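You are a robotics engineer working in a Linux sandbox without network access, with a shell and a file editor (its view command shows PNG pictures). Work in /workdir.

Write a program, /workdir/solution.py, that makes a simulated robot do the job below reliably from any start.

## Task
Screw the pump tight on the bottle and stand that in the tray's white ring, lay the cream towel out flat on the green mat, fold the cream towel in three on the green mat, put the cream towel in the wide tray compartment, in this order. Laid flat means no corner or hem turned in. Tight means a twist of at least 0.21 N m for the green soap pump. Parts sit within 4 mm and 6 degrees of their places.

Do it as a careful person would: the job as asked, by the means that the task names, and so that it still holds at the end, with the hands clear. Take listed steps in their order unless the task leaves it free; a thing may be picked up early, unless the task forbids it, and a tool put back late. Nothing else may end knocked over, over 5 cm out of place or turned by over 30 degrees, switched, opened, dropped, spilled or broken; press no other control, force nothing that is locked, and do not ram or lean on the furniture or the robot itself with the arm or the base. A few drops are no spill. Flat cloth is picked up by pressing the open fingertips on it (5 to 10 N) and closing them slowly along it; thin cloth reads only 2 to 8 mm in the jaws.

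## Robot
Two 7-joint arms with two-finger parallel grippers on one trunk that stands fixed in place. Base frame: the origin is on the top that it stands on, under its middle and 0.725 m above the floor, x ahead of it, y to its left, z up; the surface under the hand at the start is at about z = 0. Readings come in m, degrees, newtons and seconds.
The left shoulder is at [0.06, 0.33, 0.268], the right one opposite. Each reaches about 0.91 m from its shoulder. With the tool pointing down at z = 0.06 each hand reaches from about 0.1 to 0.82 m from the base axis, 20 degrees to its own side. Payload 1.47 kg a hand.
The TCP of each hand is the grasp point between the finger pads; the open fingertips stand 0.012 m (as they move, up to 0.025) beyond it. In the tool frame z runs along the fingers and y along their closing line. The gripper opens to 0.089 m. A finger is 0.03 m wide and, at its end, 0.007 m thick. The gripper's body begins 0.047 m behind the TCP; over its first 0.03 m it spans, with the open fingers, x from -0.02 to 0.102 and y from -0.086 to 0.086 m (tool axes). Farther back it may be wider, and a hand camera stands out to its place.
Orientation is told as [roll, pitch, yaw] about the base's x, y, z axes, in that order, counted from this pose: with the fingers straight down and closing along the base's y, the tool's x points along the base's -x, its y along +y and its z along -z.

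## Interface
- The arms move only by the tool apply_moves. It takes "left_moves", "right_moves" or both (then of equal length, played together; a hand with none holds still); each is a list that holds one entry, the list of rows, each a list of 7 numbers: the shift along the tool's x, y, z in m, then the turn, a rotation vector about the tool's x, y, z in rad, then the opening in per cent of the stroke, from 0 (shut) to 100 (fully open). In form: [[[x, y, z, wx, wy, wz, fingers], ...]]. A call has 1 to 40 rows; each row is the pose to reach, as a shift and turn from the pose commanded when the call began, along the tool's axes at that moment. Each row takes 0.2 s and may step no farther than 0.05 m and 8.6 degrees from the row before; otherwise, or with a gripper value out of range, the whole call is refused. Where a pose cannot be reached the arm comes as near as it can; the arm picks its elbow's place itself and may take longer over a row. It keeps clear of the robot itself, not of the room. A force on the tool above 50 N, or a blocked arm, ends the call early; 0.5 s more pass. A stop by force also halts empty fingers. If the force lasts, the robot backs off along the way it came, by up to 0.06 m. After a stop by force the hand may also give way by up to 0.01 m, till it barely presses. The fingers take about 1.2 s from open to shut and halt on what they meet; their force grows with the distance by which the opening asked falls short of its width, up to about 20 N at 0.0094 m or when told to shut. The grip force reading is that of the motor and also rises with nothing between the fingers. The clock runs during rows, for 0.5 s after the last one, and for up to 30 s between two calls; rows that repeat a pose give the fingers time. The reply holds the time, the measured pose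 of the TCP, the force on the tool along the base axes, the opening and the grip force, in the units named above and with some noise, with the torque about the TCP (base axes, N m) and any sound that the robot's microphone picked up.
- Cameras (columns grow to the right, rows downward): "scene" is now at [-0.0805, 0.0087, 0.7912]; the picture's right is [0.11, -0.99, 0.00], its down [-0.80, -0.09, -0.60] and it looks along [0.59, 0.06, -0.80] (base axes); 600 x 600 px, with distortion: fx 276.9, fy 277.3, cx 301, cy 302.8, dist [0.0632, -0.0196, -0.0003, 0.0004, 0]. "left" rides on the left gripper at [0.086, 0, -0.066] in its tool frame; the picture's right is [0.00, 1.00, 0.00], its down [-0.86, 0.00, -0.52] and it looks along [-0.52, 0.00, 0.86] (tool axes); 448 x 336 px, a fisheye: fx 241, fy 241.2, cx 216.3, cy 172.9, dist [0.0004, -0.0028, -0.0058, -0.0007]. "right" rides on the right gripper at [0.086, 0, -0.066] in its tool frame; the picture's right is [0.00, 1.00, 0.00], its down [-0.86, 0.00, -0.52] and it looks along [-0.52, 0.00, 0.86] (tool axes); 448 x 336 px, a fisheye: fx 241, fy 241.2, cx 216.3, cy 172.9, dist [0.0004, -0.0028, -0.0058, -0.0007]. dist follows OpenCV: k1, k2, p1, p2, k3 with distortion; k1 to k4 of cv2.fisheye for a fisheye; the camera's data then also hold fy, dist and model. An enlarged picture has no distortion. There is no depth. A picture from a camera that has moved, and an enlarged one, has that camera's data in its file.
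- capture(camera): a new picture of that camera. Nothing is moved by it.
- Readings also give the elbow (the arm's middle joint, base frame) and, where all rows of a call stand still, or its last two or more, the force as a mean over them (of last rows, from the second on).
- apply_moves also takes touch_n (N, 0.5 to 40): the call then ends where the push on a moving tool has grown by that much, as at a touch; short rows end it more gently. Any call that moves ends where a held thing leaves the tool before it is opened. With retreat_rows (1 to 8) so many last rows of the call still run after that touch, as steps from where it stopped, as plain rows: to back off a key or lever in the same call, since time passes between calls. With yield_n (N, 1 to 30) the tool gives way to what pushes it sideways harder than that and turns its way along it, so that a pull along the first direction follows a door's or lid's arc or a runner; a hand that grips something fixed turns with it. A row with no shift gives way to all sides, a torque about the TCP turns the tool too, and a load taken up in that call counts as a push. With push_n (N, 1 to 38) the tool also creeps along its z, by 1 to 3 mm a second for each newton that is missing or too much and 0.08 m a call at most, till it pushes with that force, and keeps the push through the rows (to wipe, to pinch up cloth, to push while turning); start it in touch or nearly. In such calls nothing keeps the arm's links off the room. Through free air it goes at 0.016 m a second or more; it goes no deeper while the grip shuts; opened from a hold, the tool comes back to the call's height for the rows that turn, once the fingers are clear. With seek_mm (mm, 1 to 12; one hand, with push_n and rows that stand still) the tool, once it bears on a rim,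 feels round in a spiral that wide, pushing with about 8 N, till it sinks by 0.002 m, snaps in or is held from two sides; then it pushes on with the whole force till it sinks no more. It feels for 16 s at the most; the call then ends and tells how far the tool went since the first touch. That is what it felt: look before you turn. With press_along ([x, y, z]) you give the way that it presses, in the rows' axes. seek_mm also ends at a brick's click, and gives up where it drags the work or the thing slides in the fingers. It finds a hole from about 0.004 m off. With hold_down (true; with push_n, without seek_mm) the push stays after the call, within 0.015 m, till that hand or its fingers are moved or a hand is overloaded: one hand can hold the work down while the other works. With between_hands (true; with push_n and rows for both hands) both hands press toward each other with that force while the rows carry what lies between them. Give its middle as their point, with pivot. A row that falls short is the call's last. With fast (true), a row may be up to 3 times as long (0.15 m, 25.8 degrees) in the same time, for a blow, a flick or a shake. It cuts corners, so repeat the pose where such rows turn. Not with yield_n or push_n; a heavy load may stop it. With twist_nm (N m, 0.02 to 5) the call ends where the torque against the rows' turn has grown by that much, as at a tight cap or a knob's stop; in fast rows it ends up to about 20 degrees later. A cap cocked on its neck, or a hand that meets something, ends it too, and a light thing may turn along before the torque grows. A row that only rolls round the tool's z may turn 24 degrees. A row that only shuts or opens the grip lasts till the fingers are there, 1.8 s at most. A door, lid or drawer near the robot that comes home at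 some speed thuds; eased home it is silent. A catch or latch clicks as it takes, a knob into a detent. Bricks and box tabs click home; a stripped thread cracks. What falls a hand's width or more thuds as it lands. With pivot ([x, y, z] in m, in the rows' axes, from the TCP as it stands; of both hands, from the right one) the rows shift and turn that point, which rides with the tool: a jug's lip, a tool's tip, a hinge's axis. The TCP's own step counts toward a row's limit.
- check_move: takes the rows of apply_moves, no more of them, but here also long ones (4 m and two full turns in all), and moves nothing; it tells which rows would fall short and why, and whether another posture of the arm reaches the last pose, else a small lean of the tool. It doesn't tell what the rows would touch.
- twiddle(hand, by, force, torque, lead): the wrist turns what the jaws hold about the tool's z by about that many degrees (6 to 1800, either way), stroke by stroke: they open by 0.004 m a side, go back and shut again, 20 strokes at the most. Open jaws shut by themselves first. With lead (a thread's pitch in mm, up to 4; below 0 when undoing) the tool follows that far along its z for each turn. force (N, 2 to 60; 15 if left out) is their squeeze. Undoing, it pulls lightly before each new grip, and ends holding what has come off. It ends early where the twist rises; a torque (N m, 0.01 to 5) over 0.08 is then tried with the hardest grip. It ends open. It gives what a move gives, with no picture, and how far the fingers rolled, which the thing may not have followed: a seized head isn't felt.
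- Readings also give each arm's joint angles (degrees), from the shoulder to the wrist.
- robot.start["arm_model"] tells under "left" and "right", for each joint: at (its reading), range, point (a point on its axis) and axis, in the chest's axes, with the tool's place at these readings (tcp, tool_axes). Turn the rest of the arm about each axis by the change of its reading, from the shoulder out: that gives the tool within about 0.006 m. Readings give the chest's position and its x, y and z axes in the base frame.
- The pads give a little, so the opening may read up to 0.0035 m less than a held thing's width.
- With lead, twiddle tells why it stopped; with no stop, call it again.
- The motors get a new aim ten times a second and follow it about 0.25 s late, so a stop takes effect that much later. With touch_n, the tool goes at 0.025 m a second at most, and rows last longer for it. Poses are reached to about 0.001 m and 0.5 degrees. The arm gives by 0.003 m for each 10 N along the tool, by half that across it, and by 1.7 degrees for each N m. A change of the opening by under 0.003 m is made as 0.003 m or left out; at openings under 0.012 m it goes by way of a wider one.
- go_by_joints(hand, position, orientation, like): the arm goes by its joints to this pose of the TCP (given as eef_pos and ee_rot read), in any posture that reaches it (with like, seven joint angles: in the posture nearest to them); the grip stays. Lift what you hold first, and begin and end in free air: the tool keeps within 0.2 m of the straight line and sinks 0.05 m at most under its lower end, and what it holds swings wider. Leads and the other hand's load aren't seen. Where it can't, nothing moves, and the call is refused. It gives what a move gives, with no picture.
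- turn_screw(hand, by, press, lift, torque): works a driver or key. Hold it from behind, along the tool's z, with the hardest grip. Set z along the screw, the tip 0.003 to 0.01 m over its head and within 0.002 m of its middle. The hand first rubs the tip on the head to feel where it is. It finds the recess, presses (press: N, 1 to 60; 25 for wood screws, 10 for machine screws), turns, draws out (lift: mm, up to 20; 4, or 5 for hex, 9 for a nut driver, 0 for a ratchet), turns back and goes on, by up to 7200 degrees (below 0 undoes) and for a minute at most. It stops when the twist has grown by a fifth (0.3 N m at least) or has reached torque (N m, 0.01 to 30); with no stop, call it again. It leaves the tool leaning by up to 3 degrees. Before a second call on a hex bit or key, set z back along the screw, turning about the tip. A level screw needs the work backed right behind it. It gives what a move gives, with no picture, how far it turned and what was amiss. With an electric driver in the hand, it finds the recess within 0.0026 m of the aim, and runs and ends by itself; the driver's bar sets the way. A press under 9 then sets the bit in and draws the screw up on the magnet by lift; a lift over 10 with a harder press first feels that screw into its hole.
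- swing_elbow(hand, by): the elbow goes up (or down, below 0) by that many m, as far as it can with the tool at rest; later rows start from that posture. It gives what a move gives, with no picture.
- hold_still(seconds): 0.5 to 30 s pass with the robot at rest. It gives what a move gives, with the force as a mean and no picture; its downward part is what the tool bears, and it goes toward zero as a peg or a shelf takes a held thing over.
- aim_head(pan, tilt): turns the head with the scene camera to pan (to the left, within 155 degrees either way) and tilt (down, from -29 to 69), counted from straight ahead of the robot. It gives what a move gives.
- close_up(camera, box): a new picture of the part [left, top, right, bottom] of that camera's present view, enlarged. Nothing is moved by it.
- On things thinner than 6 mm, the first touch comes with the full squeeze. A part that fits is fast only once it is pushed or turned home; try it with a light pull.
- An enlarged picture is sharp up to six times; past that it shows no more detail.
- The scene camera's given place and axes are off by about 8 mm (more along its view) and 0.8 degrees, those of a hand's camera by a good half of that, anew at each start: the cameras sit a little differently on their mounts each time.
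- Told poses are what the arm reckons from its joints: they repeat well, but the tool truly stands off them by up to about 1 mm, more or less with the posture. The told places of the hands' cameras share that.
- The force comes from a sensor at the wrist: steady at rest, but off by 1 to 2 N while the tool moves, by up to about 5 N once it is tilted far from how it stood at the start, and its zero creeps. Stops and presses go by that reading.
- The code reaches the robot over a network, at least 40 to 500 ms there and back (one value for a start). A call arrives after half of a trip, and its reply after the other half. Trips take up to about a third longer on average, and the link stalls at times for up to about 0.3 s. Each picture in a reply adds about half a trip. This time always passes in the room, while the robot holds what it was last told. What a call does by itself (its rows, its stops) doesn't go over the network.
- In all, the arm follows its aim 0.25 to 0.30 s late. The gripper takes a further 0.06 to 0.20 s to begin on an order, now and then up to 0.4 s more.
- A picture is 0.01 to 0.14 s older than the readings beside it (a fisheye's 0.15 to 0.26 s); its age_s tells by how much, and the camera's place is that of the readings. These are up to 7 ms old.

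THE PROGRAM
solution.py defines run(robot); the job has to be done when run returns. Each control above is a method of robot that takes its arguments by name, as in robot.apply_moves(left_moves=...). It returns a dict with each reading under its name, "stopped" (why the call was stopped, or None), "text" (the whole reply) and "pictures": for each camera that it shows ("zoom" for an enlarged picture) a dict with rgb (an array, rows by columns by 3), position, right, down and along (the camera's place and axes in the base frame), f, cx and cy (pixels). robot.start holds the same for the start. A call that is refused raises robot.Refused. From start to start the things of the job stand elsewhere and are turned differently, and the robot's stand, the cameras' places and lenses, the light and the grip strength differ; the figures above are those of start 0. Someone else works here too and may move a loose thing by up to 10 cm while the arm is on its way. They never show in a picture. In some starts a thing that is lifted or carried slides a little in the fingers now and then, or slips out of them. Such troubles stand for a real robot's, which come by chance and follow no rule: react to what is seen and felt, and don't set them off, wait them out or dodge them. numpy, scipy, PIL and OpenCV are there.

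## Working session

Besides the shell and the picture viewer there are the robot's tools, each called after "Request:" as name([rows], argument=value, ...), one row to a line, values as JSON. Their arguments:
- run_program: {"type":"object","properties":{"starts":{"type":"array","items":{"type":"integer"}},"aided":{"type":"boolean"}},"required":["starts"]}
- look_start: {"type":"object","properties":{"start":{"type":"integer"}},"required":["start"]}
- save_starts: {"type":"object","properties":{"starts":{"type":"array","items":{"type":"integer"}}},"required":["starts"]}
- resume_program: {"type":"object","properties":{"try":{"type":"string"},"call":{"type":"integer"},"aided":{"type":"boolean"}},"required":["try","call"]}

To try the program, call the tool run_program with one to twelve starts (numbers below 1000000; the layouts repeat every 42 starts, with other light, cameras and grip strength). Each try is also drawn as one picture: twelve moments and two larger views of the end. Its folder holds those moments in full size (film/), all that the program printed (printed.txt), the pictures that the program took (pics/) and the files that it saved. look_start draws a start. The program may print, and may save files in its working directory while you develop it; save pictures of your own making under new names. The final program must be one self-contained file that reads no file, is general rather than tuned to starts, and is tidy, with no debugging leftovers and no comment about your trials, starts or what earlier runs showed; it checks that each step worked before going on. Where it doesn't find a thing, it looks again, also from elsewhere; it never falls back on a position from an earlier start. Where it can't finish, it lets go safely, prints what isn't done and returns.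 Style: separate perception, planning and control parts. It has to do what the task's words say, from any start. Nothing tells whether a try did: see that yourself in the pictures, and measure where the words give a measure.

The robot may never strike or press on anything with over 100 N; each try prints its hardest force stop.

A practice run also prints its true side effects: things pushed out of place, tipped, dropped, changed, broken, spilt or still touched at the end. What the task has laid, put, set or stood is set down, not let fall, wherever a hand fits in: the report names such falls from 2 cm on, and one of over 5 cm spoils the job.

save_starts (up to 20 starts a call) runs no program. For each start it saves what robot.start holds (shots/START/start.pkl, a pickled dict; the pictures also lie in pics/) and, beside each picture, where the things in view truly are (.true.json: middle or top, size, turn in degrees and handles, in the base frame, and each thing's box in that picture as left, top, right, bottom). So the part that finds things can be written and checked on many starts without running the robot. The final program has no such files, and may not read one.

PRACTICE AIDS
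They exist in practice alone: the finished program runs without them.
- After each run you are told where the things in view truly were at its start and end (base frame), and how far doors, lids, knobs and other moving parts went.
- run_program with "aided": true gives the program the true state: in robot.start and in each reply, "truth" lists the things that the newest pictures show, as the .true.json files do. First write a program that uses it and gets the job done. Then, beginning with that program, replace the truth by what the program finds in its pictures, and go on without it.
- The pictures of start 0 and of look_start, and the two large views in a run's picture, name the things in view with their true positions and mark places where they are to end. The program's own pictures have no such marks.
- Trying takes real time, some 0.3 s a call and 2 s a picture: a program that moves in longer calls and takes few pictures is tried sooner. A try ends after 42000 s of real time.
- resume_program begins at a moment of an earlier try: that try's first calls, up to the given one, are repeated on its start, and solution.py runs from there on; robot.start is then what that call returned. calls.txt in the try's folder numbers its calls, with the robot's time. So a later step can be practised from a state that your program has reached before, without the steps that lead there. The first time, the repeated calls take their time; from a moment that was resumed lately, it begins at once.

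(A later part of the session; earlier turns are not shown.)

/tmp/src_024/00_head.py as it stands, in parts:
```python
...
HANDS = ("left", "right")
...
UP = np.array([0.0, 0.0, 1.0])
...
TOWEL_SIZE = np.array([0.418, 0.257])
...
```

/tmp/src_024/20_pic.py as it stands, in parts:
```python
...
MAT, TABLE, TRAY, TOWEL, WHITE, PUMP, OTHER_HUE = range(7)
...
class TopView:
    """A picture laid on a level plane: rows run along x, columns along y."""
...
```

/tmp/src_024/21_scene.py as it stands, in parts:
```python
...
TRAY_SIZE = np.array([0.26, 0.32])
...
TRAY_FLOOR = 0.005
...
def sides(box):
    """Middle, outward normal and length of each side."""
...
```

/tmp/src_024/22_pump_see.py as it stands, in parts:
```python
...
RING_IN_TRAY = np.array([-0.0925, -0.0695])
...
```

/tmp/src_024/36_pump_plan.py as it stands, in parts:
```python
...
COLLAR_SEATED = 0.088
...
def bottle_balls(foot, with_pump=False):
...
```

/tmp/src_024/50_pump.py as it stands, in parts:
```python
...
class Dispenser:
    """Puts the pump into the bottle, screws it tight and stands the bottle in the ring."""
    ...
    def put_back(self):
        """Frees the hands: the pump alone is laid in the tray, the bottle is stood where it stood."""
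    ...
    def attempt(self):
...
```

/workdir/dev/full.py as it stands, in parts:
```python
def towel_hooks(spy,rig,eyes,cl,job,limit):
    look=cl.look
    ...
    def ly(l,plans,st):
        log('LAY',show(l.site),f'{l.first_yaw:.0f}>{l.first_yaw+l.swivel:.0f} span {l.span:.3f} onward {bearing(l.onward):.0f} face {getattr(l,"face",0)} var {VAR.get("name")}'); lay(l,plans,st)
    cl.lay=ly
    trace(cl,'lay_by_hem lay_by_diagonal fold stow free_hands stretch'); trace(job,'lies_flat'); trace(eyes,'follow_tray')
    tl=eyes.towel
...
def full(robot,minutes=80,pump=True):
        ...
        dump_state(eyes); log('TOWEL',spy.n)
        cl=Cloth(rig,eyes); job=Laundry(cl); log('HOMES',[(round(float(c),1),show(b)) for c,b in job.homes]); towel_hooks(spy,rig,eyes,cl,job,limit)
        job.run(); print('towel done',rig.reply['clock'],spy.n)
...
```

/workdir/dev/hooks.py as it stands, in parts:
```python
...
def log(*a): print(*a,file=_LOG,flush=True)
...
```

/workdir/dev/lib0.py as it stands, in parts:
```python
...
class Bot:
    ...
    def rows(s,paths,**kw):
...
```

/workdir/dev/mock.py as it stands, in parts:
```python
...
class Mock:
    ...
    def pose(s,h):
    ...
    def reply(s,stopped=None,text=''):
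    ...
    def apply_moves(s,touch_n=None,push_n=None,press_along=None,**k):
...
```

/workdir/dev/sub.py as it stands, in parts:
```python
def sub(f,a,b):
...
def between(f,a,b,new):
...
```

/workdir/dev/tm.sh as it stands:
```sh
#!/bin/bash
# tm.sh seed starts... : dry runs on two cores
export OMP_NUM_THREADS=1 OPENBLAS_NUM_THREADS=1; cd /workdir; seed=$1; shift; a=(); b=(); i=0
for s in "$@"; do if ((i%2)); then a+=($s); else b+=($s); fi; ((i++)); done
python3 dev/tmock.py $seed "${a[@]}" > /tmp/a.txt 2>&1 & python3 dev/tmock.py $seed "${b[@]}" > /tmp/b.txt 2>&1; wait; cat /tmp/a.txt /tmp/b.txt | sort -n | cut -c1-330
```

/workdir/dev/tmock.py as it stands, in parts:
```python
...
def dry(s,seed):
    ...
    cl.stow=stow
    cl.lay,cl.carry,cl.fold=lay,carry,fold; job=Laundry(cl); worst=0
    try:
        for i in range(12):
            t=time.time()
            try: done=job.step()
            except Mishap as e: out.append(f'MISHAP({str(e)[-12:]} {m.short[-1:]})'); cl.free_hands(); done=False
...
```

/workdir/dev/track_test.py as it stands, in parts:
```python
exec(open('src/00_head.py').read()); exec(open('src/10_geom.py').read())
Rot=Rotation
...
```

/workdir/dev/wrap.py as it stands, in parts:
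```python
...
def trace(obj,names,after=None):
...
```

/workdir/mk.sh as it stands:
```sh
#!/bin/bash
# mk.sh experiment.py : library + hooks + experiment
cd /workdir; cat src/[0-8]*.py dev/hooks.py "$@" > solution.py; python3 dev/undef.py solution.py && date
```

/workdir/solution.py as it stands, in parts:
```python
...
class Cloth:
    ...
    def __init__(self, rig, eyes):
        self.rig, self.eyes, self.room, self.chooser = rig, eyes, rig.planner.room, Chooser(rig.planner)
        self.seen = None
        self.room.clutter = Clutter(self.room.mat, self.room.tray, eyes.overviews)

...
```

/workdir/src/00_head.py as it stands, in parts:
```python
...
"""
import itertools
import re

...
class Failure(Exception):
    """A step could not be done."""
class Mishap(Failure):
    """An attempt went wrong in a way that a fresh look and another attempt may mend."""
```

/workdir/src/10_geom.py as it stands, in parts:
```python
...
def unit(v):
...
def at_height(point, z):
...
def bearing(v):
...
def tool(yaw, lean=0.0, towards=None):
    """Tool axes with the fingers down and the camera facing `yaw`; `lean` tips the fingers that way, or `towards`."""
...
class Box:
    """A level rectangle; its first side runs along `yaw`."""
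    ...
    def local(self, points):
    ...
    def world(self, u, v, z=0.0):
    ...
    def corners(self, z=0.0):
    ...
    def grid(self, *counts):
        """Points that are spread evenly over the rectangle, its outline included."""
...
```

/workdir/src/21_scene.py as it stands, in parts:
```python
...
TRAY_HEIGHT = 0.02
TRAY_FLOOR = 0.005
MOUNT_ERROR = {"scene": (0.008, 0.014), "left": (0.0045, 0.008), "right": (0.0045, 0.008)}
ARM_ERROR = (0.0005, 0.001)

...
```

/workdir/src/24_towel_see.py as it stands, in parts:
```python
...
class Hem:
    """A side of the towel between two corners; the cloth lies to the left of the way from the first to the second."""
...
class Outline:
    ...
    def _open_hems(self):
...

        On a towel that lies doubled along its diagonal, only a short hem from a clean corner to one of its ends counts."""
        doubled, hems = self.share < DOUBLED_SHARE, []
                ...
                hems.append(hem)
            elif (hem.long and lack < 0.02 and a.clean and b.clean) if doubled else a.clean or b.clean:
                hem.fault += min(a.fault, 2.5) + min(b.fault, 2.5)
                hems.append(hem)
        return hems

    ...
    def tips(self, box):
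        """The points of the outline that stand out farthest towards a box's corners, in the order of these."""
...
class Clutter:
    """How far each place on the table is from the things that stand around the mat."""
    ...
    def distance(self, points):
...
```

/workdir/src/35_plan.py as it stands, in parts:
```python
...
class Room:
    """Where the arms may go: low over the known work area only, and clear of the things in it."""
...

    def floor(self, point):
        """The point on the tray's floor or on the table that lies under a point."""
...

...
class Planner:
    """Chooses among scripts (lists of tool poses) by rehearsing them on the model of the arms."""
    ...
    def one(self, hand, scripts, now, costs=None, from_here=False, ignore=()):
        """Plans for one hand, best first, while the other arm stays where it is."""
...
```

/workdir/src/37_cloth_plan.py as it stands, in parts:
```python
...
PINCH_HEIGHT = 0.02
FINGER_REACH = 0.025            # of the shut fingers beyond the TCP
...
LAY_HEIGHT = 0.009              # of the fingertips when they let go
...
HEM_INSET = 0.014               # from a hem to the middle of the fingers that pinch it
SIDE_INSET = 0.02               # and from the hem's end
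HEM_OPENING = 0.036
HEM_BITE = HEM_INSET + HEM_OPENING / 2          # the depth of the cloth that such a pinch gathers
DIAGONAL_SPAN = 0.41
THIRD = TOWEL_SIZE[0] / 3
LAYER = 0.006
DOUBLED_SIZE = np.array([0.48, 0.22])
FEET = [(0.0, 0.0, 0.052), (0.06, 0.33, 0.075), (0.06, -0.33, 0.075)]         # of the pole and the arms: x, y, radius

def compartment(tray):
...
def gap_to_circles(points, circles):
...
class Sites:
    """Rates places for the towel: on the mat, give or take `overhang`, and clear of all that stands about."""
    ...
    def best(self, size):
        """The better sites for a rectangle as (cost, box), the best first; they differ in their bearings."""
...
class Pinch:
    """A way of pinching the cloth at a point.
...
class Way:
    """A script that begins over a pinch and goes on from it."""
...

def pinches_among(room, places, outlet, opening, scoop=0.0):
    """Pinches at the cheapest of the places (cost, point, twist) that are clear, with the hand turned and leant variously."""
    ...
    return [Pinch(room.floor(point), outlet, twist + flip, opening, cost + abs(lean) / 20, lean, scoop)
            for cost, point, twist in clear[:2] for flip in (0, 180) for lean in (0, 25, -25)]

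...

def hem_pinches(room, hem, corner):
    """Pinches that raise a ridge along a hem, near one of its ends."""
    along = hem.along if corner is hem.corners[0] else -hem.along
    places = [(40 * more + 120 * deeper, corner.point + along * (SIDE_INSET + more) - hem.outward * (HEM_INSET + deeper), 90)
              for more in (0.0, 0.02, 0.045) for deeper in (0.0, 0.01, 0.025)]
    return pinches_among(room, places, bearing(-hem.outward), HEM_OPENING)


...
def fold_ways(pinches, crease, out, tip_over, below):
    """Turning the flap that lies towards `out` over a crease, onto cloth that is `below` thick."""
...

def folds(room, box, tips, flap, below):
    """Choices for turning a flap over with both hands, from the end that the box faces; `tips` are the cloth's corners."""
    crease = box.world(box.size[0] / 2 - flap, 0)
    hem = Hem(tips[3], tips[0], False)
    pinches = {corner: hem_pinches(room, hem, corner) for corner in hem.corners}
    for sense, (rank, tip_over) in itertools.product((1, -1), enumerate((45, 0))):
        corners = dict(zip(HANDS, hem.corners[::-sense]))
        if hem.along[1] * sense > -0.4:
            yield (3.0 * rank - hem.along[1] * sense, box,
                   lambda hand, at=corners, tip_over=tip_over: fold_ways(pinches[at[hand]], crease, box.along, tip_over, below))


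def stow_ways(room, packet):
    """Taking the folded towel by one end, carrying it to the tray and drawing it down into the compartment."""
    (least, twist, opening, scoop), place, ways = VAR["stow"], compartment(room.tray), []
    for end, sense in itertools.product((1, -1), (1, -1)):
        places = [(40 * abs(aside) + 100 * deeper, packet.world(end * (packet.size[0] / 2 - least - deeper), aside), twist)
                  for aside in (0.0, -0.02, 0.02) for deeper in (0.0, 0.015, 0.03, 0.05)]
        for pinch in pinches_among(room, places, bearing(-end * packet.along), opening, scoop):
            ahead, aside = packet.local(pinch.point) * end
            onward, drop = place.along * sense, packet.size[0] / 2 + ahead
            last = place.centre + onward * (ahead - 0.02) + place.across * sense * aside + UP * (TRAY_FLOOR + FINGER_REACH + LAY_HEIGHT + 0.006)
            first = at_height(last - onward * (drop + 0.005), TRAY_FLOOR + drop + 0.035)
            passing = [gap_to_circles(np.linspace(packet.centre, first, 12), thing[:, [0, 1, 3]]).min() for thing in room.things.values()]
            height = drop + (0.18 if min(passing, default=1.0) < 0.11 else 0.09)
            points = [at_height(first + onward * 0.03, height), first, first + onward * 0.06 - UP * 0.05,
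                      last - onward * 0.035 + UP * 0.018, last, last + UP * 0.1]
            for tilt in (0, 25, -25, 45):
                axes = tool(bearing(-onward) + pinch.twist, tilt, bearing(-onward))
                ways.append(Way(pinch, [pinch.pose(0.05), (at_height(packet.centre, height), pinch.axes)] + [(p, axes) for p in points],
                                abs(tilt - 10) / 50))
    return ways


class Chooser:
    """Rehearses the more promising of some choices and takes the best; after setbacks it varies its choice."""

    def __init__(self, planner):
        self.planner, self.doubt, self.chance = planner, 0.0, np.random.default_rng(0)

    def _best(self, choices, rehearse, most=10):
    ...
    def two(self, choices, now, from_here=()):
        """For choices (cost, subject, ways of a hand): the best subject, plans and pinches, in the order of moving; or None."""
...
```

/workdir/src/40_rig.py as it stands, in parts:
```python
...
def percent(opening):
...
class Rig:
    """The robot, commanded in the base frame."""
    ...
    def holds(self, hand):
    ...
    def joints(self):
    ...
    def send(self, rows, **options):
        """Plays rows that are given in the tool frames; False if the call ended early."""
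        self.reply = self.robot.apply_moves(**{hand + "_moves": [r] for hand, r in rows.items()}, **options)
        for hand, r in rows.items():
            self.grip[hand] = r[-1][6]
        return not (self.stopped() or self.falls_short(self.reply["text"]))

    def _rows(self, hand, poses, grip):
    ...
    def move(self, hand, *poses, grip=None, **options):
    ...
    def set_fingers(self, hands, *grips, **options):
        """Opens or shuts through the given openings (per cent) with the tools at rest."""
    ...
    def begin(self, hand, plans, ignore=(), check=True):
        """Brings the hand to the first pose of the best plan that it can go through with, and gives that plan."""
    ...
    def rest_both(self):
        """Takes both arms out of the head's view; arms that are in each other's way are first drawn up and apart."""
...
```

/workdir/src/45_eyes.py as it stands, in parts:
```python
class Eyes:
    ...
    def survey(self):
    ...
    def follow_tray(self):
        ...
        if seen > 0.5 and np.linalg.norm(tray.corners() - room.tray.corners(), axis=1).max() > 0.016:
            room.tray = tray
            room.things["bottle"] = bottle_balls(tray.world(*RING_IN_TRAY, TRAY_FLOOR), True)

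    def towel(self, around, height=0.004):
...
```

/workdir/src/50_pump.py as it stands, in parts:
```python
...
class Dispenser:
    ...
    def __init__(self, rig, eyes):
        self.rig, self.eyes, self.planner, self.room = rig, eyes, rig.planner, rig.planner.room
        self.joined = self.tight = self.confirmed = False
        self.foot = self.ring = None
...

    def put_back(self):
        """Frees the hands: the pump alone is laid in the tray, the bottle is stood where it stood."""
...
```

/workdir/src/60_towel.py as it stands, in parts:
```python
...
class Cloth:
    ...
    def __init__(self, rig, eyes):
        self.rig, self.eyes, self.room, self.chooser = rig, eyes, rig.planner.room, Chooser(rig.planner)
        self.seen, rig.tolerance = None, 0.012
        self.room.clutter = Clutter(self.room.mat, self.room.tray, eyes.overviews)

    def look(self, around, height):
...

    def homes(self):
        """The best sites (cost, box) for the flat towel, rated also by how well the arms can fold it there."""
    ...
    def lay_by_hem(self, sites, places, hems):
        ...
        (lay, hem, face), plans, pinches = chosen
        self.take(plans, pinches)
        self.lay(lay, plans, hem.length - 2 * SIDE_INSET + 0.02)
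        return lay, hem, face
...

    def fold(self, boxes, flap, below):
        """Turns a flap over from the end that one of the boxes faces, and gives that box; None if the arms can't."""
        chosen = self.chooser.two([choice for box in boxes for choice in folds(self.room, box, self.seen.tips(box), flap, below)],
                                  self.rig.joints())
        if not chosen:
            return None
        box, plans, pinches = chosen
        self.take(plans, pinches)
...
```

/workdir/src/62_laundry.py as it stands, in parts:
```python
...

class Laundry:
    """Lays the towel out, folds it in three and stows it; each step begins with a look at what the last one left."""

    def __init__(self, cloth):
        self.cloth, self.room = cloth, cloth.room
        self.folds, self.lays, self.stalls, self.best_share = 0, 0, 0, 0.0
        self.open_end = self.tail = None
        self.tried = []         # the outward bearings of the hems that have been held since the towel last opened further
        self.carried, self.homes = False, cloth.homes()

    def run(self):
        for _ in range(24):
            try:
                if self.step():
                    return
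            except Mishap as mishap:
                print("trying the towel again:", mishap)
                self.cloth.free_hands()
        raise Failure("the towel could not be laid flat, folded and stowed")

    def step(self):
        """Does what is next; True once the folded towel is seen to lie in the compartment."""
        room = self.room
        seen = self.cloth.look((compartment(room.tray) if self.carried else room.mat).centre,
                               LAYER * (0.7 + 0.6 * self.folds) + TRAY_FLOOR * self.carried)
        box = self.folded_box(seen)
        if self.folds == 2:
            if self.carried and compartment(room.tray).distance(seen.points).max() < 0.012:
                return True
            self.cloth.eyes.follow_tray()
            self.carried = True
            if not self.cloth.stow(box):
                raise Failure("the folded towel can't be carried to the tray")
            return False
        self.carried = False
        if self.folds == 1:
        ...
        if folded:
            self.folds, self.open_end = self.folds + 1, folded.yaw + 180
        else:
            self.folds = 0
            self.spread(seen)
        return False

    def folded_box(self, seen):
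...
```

```bash
cd /workdir && rm -rf /tmp/src_025 && cp -r src /tmp/src_025 && cat > /tmp/ed1.py <<'EOF'
exec(open('/workdir/dev/sub.py').read())
f='37_cloth_plan.py'
sub(f,'''def pinches_among(room, places, outlet, opening, scoop=0.0):''','''def pinches_among(room, places, outlet, opening, scoop=0.0, count=2):''')
sub(f,'''for cost, point, twist in clear[:2] for flip''','''for cost, point, twist in clear[:count] for flip''')
sub(f,'''def hem_pinches(room, hem, corner):
    """Pinches that raise a ridge along a hem, near one of its ends."""
    along = hem.along if corner is hem.corners[0] else -hem.along
    places = [(40 * more + 120 * deeper, corner.point + along * (SIDE_INSET + more) - hem.outward * (HEM_INSET + deeper), 90)
              for more in (0.0, 0.02, 0.045) for deeper in (0.0, 0.01, 0.025)]
    return pinches_among(room, places, bearing(-hem.outward), HEM_OPENING)
''','''def hem_pinches(room, hem, corner, skews=(0,)):
    """Pinches that raise a ridge along a hem, near one of its ends."""
    along = hem.along if corner is hem.corners[0] else -hem.along
    places = [(40 * more + 120 * deeper + abs(skew) / 20,
               corner.point + along * (SIDE_INSET + more) - hem.outward * (HEM_INSET + deeper), 90 + skew)
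              for more in (0.0, 0.02, 0.045) for deeper in (0.0, 0.01, 0.025) for skew in skews]
    return pinches_among(room, places, bearing(-hem.outward), HEM_OPENING, count=3 * len(skews) - 1)
''')
between(f,'def folds(room','class Chooser:','''def folds(room, box, tips, flap, below):
    """Choices for turning a flap over with both hands, from the end that the box faces; `tips` are the cloth's corners."""
    crease = box.world(box.size[0] / 2 - flap, 0)
    hem = Hem(tips[3], tips[0], False)

    def ways_of(corners, tip_over, skews):
        return lambda hand: fold_ways(hem_pinches(room, hem, corners[hand], skews), crease, box.along, tip_over, below)
    return [(cost - hem.along[1] * sense, box, ways_of(dict(zip(HANDS, hem.corners[::-sense])), tip_over, skews))
            for sense in (1, -1) if hem.along[1] * sense > -0.4
            for cost, tip_over, skews in ((0.0, 45, (0,)), (1.5, 0, (0,)), (2.5, 0, (0, -20, 20)))]


def stow_ways(room, packet):
    """Taking the folded towel by one end, carrying it to the tray and drawing it down into the compartment."""
    place, ways = compartment(room.tray), []
    for end, sense in itertools.product((1, -1), (1, -1)):
        places = [(40 * abs(aside) + 100 * deeper, packet.world(end * (packet.size[0] / 2 - PACKET_INSET - deeper), aside), 90)
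                  for aside in (0.0, -0.02, 0.02) for deeper in (0.0, 0.015, 0.03, 0.05)]
        for pinch in pinches_among(room, places, bearing(-end * packet.along), PACKET_OPENING, scoop=8.0):
            ahead, aside = packet.local(pinch.point) * end
            onward, drop = place.along * sense, packet.size[0] / 2 + ahead
            last = (place.centre + onward * (ahead - 0.02) + place.across * sense * aside
                    + UP * (TRAY_FLOOR + FINGER_REACH + LAY_HEIGHT + LAYER))
            first = at_height(last - onward * (drop + 0.005), TRAY_FLOOR + drop + 0.035)
            passing = [gap_to_circles(np.linspace(packet.centre, first, 12), thing[:, [0, 1, 3]]).min() for thing in room.things.values()]
            height = drop + (0.18 if min(passing, default=1.0) < 0.11 else 0.09)
            points = [at_height(first + onward * 0.03, height), first, first + onward * 0.06 - UP * 0.05,
                      last - onward * 0.035 + UP * 0.018, last, last + UP * 0.1]
            for tilt in (0, 25, -25, 45):
                axes = tool(bearing(-onward) + pinch.twist, tilt, bearing(-onward))
                ways.append(Way(pinch, [pinch.pose(0.05), (at_height(packet.centre, height), pinch.axes)] + [(p, axes) for p in points],
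                                abs(tilt - 10) / 50))
    return ways


def tray_slides(room, towel):
    """Ways of taking the tray by a wall and sliding it a little aside, if it leaves the flat towel too little of the mat."""
    tray, (cost, site), ways = room.tray, Sites(room, 0.025).best(TOWEL_SIZE)[0], []
    rim = np.vstack([tray.grid(15, 2), tray.grid(2, 15)])
    shifts = [normal * TRAY_SLIDE for _, normal, _ in sides(site) if room.clutter.distance(rim + normal * TRAY_SLIDE).min() > 0]
    shift = max(shifts, key=lambda shift: site.distance(rim + shift).min(), default=np.zeros(3))
    if cost < 3.5 or site.distance(rim + shift).min() < site.distance(rim).min() + TRAY_SLIDE / 2:
        return ways
    for (middle, normal, _), aside, twist, lean in itertools.product(sides(tray), np.linspace(-0.09, 0.09, 7), (90, 270), (0, 25, -25)):
        wall = Box(middle - normal * TRAY_WALL / 2 + np.cross(UP, normal) * aside, bearing(normal), [0.06, 0.05])
        if compartment(tray).distance(wall.corners()[1:3]).max() < 0 and wall.distance(towel.points).min() > 0.02:
            lever = abs(np.cross(wall.centre - tray.centre, unit(shift))[2])
            pinch = Pinch(at_height(wall.centre, TRAY_FLOOR + 0.009), wall.yaw, twist, 0.03, lever / 0.04 + abs(lean) / 12, lean)
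            grip, axes = pinch.pose(PINCH_HEIGHT)
            ways.append(Way(pinch, [(grip + shift, axes), (grip + shift + UP * 0.08, axes)]))
    return ways


''')
sub(f,'''DIAGONAL_SPAN = 0.41
''','''PACKET_INSET = 0.012            # from the end of the folded towel to the middle of the fingers
PACKET_OPENING = 0.07
DIAGONAL_SPAN = 0.41
''')
sub(f,'''FEET = [''','''TRAY_SLIDE = 0.035
FEET = [''')
sub('21_scene.py','''TRAY_FLOOR = 0.005
''','''TRAY_FLOOR = 0.005
TRAY_WALL = 0.007
''')
f='60_towel.py'
between(f,'    def fold(self, boxes','        self.take(plans, pinches)\n        self.carry({hand: plans[hand].poses[2:-2]','''    def fold(self, boxes, flap, below):
        """Turns a flap over from the hardest of the ends that the boxes face, and gives that box; None unless the arms can do them all."""
        options = [self.chooser.two(folds(self.room, box, self.seen.tips(box), flap, below), self.rig.joints()) for box in boxes]
        if not all(options):
            return None
        box, plans, pinches = min(options, key=lambda option: option[1]["left"].merit)
''')
sub(f,'''    def homes(self):''','''    def make_room(self):
        """Slides the tray a little aside where the flat towel would not fit beside it."""
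        rig, room = self.rig, self.room
        ways = tray_slides(room, self.seen)
        found = self.chooser.one([(0.0, None, hand, lambda: ways) for hand in HANDS], rig.joints())
        if not found:
            return
        hand = found[1]
        plan = rig.begin(hand, found[2])
        pinch = ways[plan.index].pinch
        rig.carry(hand, pinch.pose(0.04), step=0.02, grip=percent(pinch.opening), rest=2)
        if rig.move(hand, plan.poses[1], step=0.004, touch_n=4):
            rig.set_fingers([hand], 20, 10, 0)
            if rig.holds(hand):
                rig.move(hand, plan.poses[2], step=0.003, touch_n=20)
                room.set_tray(Box(room.tray.centre + rig.pose(hand)[0] - plan.poses[1][0], room.tray.yaw, TRAY_SIZE))
        self.let_go([hand])

    def homes(self):''')
sub('35_plan.py','''    def floor(self, point):''','''    def set_tray(self, tray):
        """Takes in a new place of the tray, with the bottle in its ring."""
        self.tray = tray
        self.things["bottle"] = bottle_balls(tray.world(*RING_IN_TRAY, TRAY_FLOOR), True)

    def floor(self, point):''')
sub('45_eyes.py','''            room.tray = tray
            room.things["bottle"] = bottle_balls(tray.world(*RING_IN_TRAY, TRAY_FLOOR), True)
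''','''            room.set_tray(tray)

    def pump_at_ring(self):
        """Whether the head sees the pump upright over the ring, or can't see that place."""
        collar = self.room.tray.world(*RING_IN_TRAY, TRAY_FLOOR + COLLAR_SEATED + 0.012)
        picture = self.picture("scene", collar, 0.08)
        view = TopView(picture, collar, 0.025, 0.001, collar[2])
        return np.sum(view.kind == PUMP) * view.cell ** 2 > 1.5e-4 or self.hidden(picture, "scene")(view.points).any()
''')
sub('24_towel_see.py','''        On a towel that lies doubled along its diagonal, only a short hem from a clean corner to one of its ends counts."""''','''        On a doubled towel a hem counts if both corners are clean, or if it is a short one from a clean corner to one of its ends."""''')
sub('24_towel_see.py','''            elif (hem.long and lack < 0.02 and a.clean and b.clean) if doubled else a.clean or b.clean:
                hem.fault += min(a.fault, 2.5) + min(b.fault, 2.5)
''','''            elif (lack < (0.02 if hem.long else 0.012) and a.clean and b.clean) if doubled else a.clean or b.clean:
                hem.fault += min(a.fault, 2.5) + min(b.fault, 2.5) + 3 * (doubled and not hem.long)
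''')
f='62_laundry.py'
between(f,'VAR = {','    def step(self):','''class Laundry:
    """Lays the towel out, folds it in three and stows it; each step begins with a look at what the last one left."""

    def __init__(self, cloth):
        self.cloth, self.room = cloth, cloth.room
        self.folds, self.lays, self.stalls, self.best_share = 0, 0, 0, 0.0
        self.open_end = self.tail = self.homes = None
        self.tried = []         # the outward bearings of the hems that have been held since the towel last opened further
        self.carried = False

    def run(self):
        self.prepare()
        for _ in range(24):
            try:
                if self.step():
                    return
            except Mishap as mishap:
                print("trying the towel again:", mishap)
                self.cloth.free_hands()
        raise Failure("the towel could not be laid flat, folded and stowed")

    def prepare(self):
        """Makes room for the flat towel and settles where it may lie."""
        cloth = self.cloth
        cloth.look(self.room.mat.centre, LAYER)
        cloth.eyes.follow_tray()
        try:
            cloth.make_room()
        except Mishap as mishap:
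            print("the tray stays where it is:", mishap)
            cloth.free_hands()
        self.homes = cloth.homes()

''')
sub(f,'''            self.folds, self.open_end = self.folds + 1, folded.yaw + 180
''','''            self.folds, self.open_end = self.folds + 1, folded.yaw + 180
            self.stalls, self.best_share, self.tried = 0, 0.0, [folded.yaw]
''')
EOF
python3 /tmp/ed1.py && cat dev/mock.py
```

```text
# kinematic stand-in for the robot, for dry runs
exec(open('/workdir/dev/off.py').read())
class Mock:
    class Refused(Exception): pass
    def __init__(s,st):
        s.start=st; s.arms={h:Arm(st,h) for h in HANDS}; s.q={h:np.radians(st[h+'_joint angles']) for h in HANDS}; s.g={h:0.0888 for h in HANDS}; s.t=0; s.n=0; s.short=[]
    def pose(s,h):
        p,a=s.arms[h].forward(s.q[h][None])[:2]; return p[0],a[0]
    def reply(s,stopped=None,text=''):
        s.n+=1; r=dict(clock=round(s.t,1),stopped=stopped,text=text,pictures={})
        for h in HANDS:
            p,a=s.pose(h); r.update({h+'_eef_pos':p.tolist(),h+'_ee_rot':reading_from_axes(a).tolist(),h+'_finger_gap':s.g[h],h+'_force':[0,0,0],h+'_wrist_torque':[0,0,0],h+'_joint angles':np.degrees(s.q[h]).tolist(),h+'_grasp_force':0})
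        return r
    def go_by_joints(s,hand,position,orientation,like):
        s.t+=1.5+np.abs(s.q[hand]-np.radians(like)).max()*0.8; s.q[hand]=np.radians(like); return s.reply()
    def hold_still(s,seconds): s.t+=seconds; return s.reply()
    def check_move(s,**k): return dict(text='ok')
    def apply_moves(s,touch_n=None,push_n=None,press_along=None,**k):
        stopped=None; text=''
        for key,(rows,) in k.items():
            h=key[:-6]; p0,a0=s.pose(h); last=np.zeros(6); assert 1<=len(rows)<=40,len(rows)
            for r in rows:
                r=np.array(r); assert np.linalg.norm(r[:3]-last[:3])<=0.0501 and np.degrees((Rotation.from_rotvec(last[3:6]).inv()*Rotation.from_rotvec(r[3:6])).magnitude())<8.61 and 0<=r[6]<=100,(r,last); last=r[:6]
                p=p0+a0@r[:3]; a=a0@Rotation.from_rotvec(r[3:6]).as_matrix(); s.g[h]=max(0.004,r[6]/100*0.089)
                if touch_n and (p+a[:,2]*tip_reach(s.g[h]))[2]<0.001: stopped='touch'; break
                q,miss=s.arms[h].solve(s.q[h][None],p[None],a[None],8); s.q[h]=q[0]
                if miss[0]>0.004 or s.arms[h].room_in_joints(q)[0]<0: text='out of reach'; s.short.append((s.n,h,p.round(3)))
        s.t+=0.2*len(rows)+0.7
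        return s.reply(stopped,text)
def painted(st,room,poly,seam=None):
    n=1100; f=700; pos=at_height(np.mean(poly,0),0.8)
    pic=Picture(dict(rgb=np.zeros((n,n,3),np.uint8),f=f,cx=n/2,cy=n/2,position=pos,right=[0,-1,0],down=[-1,0,0],along=[0,0,-1]))
    col=lambda k,l:(np.exp([HUES[k][0],0,HUES[k][1]])*l).tolist()
    pic.rgb[:]=col(MAT,80); cv2.fillPoly(pic.rgb,[np.round(pic.project(np.array(poly)*[1,1,0]+[0,0,0.004])*16).astype(np.int32)],col(TOWEL,160),shift=4)
    if seam is not None: cv2.line(pic.rgb,*[tuple(int(v) for v in np.round(pic.project(at_height(q,0.004))*16)) for q in seam],col(TOWEL,120),2,cv2.LINE_AA,4)
    return pic
def setup(s):
    st,T=load(s); room=true_room(T); m=Mock(st); pl=Planner(st,room); rig=Rig(m,pl); rig.reply={**m.reply(),'pictures':st['pictures']}; eyes=Eyes(rig)
    room.things={'bottle':bottle_balls(room.tray.world(*RING_IN_TRAY,TRAY_FLOOR),True)}
    p=Picture(st['pictures']['scene'],eyes.casts['scene']); mat,err=calibrate([('scene',p.axes,p)],room.mat); q=corrected(p,p.axes,err['scene'])
    ch=turn(UP,room.mat.yaw-mat.yaw); eyes.overviews=[q.carried(ch,room.mat.centre-ch@mat.centre)]
    eyes.poly=eyes.seam=None; eyes.towel=lambda around,*a: Outline(painted(st,room,eyes.poly,eyes.seam),at_height(around,0),0.004,lambda P:P[...,0]>9,lambda P:P[...,0]<9)
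    return m,rig,eyes,Cloth(rig,eyes),T
```

```bash
cd /workdir && cat > /tmp/ed2.py <<'EOF'
exec(open('/workdir/dev/sub.py').read())
between('50_pump.py','        self.joined = self.tight = self.confirmed = False','    def put_back(self):','''        self.joined = self.tight = self.confirmed = self.placed = False
        self.foot = self.ring = self.last_seen = self.held = None

    def run(self):
        self.placed, self.last_seen, self.rig.tolerance = False, self.room.tray.centre, 0.0
        self.room.things.clear()
        for again in range(8):
            try:
                if again:
                    self.put_back()
                self.attempt()
                self.placed = True
                return
            except Mishap as mishap:
                print("trying the pump again:", mishap)
        raise Failure("the pump could not be screwed on and stood in the ring")

    def undone(self):
        return ["screwing the pump tight"] * (not self.tight) + ["standing the bottle in the ring"] * (not self.placed)

''')
sub('60_towel.py','''        self.seen, rig.tolerance = None, 0.012
        self.room.clutter = Clutter(self.room.mat, self.room.tray, eyes.overviews)
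''','''        self.seen = None
''')
f='62_laundry.py'
between(f,'        self.carried = False\n\n    def run','    def step(self):','''        self.carried = self.stowed = False

    def run(self):
        self.cloth.rig.tolerance = 0.012
        self.room.clutter = Clutter(self.room.mat, self.room.tray, self.cloth.eyes.overviews)
        for _ in range(24):
            try:
                if self.homes is None:
                    self.prepare()
                self.step()
                if self.stowed:
                    return
            except Mishap as mishap:
                print("trying the towel again:", mishap)
                self.cloth.free_hands()
        raise Failure("the towel could not be laid flat, folded and stowed")

    def undone(self):
        return (["laying the towel flat"] * (self.folds == 0) + ["folding it in three"] * (self.folds < 2)
                + ["putting it in the tray"] * (not self.stowed))

    def prepare(self):
        """Makes room for the flat towel and settles where it may lie."""
        self.cloth.look(self.room.mat.centre, LAYER)
        self.cloth.eyes.follow_tray()
        try:
            self.cloth.make_room()
        finally:
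            self.homes = self.cloth.homes()

''')
sub(f,'''"""Does what is next; True once the folded towel is seen to lie in the compartment."""''','''"""Does what is next, until the folded towel is seen to lie in the compartment."""''')
sub(f,'''        if self.folds == 2:
            if self.carried and compartment(room.tray).distance(seen.points).max() < 0.012:
                return True
            self.cloth.eyes.follow_tray()
            self.carried = True
            if not self.cloth.stow(box):
                raise Failure("the folded towel can't be carried to the tray")
            return False
''','''        if self.folds == 2:
            self.cloth.eyes.follow_tray()
            self.stowed, self.carried = self.carried and compartment(room.tray).distance(seen.points).max() < 0.012, True
            if not (self.stowed or self.cloth.stow(box)):
                raise Failure("the folded towel can't be carried to the tray")
            return
''')
sub(f,'''            self.spread(seen)
        return False
''','''            self.spread(seen)
''')
sub('40_rig.py','''        self.reply = self.robot.apply_moves(**{hand + "_moves": [r] for hand, r in rows.items()}, **options)
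''','''        try:
            self.reply = self.robot.apply_moves(**{hand + "_moves": [r] for hand, r in rows.items()}, **options)
        except self.robot.Refused as refusal:
            raise Mishap(f"the robot refused a move: {refusal}") from refusal
''')
open('/workdir/src/90_run.py','w').write('''# ---------------------------------------------------------------- the job as a whole

def run(robot):
    rig = Rig(robot, Planner(robot.start, Room()))
    eyes = Eyes(rig)
    dispenser, laundry = Dispenser(rig, eyes), Laundry(Cloth(rig, eyes))
    try:
        eyes.survey()
        dispenser.run()
        laundry.run()
        if not eyes.pump_at_ring():
            dispenser.run()
            rig.rest_both()
    except Exception as trouble:        # whatever it is, nothing may stay in the hands
        print(f"giving up: {trouble}; not done:", ", ".join(dispenser.undone() + laundry.undone()) or "clearing the hands")
        for hand in sorted(HANDS, key=rig.gap):
            with contextlib.suppress(Failure):
                rig.set_down(hand)
''')
sub('00_head.py','import itertools\n','import contextlib\nimport itertools\n')
EOF
python3 /tmp/ed2.py && cat dev/off.py | head -30; tail -c 200 src/62_laundry.py | od -c | tail -3
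```

```text
# offline helper: loads the library
import glob,pickle,json,sys
src=''.join(open(f).read() for f in sorted(glob.glob('/workdir/src/[0-8]*.py')))
exec(compile(src,'lib','exec'),globals())
np.set_printoptions(precision=4,suppress=True,linewidth=200)
def load(s):
    st=pickle.load(open(f'/workdir/shots/{s}/start.pkl','rb')); T={}
    for f in sorted(glob.glob(f'/workdir/shots/{s}/pics/*.true.json')):
        d=json.load(open(f))
        for t in (d if isinstance(d,list) else d.get('things',d.get('truth',[]))): T[t['name']]=t
    return st,T
def true_room(T):
    room=Room()
    room.mat=Box(T['green mat']['top'],T['green mat']['yaw'],T['green mat']['size'])
    t=T['washstand tray']; room.tray=Box(t['centre'],t['yaw'],t['size'][:2])
    if 'ribbed bottle' in T:
        c=T['ribbed bottle']['centre']; room.things['bottle']=np.array([[c[0],c[1],z,r] for z,r in((0.025,0.028),(0.055,0.028),(0.085,0.018))])
    return room
def why(arm,room,q):
    b=arm.balls(q); radii, elbow, wrist, hand = BALL_RADII, FIRST_ELBOW_BALL, FIRST_WRIST_BALL, FIRST_HAND_BALL
    return dict(wrist_base=ball_gaps(b[:, wrist:], radii[wrist:], b[:, :elbow], radii[:elbow]),
      hand_fore=ball_gaps(b[:, hand:], radii[hand:], b[:, elbow:wrist + 2], radii[elbow:wrist + 2]) + 0.01,
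      pole=ball_gaps(b[:, 4:], radii[4:], POLE_BALLS[:, :3], POLE_BALLS[:, 3]),room=room.gap(b),joints=arm.room_in_joints(q))
def loadpic(f,fix=True):
    d=pickle.load(open(f,'rb')); p=Picture(d['pic']); p=Picture(d['pic'],colour_cast([p])); T=d['truth']
    if fix:
        room=true_room(T); mat,err=calibrate([(d['camera'],p.axes,p)],room.mat); p=corrected(p,p.axes,err[d['camera']])
        ch=turn(UP,room.mat.yaw-mat.yaw); p=p.carried(ch,room.mat.centre-ch@mat.centre)
    return p,T
def draw_outline(o,scale=0.6):
0000260   w   e   l       i   s       o   u   t       o   f       r   e
0000300   a   c   h   "   )  \n  \n  \n
0000310
```

```bash
cd /workdir && python3 - <<'EOF'
s=open('dev/tmock.py').read()
s=s.replace("job=Laundry(cl); worst=0\n    try:\n","job=Laundry(cl); worst=0; rig.tolerance=0.012\n    try:\n        t0=room.tray; c0=Sites(room,0.025).best(TOWEL_SIZE)[0][0]; t=time.time(); job.prepare(); out.append(f'prep{time.time()-t:.0f}s c{c0:.1f}')\n        if room.tray is not t0: out.append(f'SLID{(room.tray.centre-t0.centre)[:2].round(3)} c{Sites(room,0.025).best(TOWEL_SIZE)[0][0]:.1f}')\n")
s=s.replace("try: done=job.step()","try: job.step(); done=job.stowed")
open('dev/tmock.py','w').write(s)
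s=open('dev/full.py').read()
s=s.replace(''' face {getattr(l,"face",0)} var {VAR.get("name")}''','')
s=s.replace("trace(cl,'lay_by_hem lay_by_diagonal fold stow free_hands stretch')","trace(cl,'make_room homes lay_by_hem lay_by_diagonal fold stow free_hands stretch')")
i=s.index("        cl=Cloth(rig,eyes); job=Laundry(cl)")
s=s[:i]+'''        cl=Cloth(rig,eyes); job=Laundry(cl); towel_hooks(spy,rig,eyes,cl,job,limit)
        job.run(); print('towel done',rig.reply['clock'],spy.n,'pump at ring',eyes.pump_at_ring())
    except Exception as e: log(_tb.format_exc()); print('EXC',repr(e))
'''
open('dev/full.py','w').write(s)
EOF
time dev/tm.sh 0 5 17 19 27 36 10 28 41 1 0 11 3
```

```text
0 t=255 cpu=9.1 prep8s c1.4 trail-r M90 L(121>0 m8.4) s(88>90 m6.2 off9 tr17 cl147) fold180 fold360 stow stowed
1 t=250 cpu=3.7 prep4s c1.8 trail-r M90 L(124>90 m8.1) L(90>90 m8.8 off9 tr14 cl221) fold270 fold89 stow stowed
3 t=246 cpu=6.8 prep3s c1.8 trail-r M90 L(57>90 m9.5) L(97>90 m8.8 off9 tr22 cl216) fold269 fold89 stow stowed
5 t=262 cpu=4.4 prep5s c4.5 SLID[ 0.035 -0.004] c2.5 trail-r M90 L(60>90 m7.8) L(93>90 m6.4 off9 tr12 cl136) fold273 fold93 stow stowed
10 t=248 cpu=7.6 prep3s c2.0 trail-l M90 L(58>90 m8.6) L(89>90 m9.9 off9 tr14 cl221) fold270 fold90 stow stowed
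11 t=244 cpu=4.8 prep5s c1.5 trail-l M90 L(121>90 m10.5) L(87>90 m10.7 off9 tr17 cl30) fold270 fold90 stow stowed
17 t=306 cpu=9.1 prep5s c11.4 SLID[ 0.034 -0.009] c5.7 trail-l M84 L(48>75 m8.7) L(75>75 m6.0 off35 tr3 cl182) NOFOLD s(161>165 m6.9 off35 tr3 cl182) fold258 fold78 stow stowed
19 t=270 cpu=5.7 prep7s c14.8 SLID[ 0.034 -0.009] c7.0 trail-l M84 L(54>75 m8.4) L(69>75 m8.5 off38 tr-2 cl102) fold254 fold74 stow stowed
27 t=274 cpu=5.0 prep5s c4.7 SLID[ 0.035 -0.004] c3.0 trail-r M84 L(54>90 m8.9) L(87>90 m4.7 off9 tr10 cl216) fold270 fold90 stow stowed
28 t=304 cpu=7.8 prep4s c1.4 trail-l M0 L(149>180 m9.3) MISHAP(out of reach [(57, 'left', array([0.155, 0.153, 0.034]))]) L(-1>0 m8.7 off9 tr20 cl66) fold178 fold358 stow stowed
36 t=264 cpu=6.1 prep3s c11.1 SLID[ 0.035 -0.004] c3.5 trail-r M90 L(60>90 m8.5) L(83>90 m8.6 off9 tr5 cl205) fold268 fold87 stow stowed
41 t=254 cpu=6.5 prep2s c2.1 trail-l M90 L(56>90 m9.1) L(87>90 m9.8 off9 tr15 cl216) fold269 fold89 stow stowed
real	2m45.208s
user	5m7.634s
sys	0m4.160s
```

```bash
cd /workdir && sed -i 's/^TRAY_SLIDE = 0.035/TRAY_SLIDE = 0.04/' src/37_cloth_plan.py && echo 'def run(robot): full(robot,135)' > dev/e15.py && ./mk.sh dev/wrap.py dev/full.py dev/e15.py && python3 dev/pmock.py 0 0 0 1 2>&1 | tail -5
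```

```text
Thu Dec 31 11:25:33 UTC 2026
0 ok t=91 cpu=4 [] []
1 ok t=94 cpu=6 [] []
```

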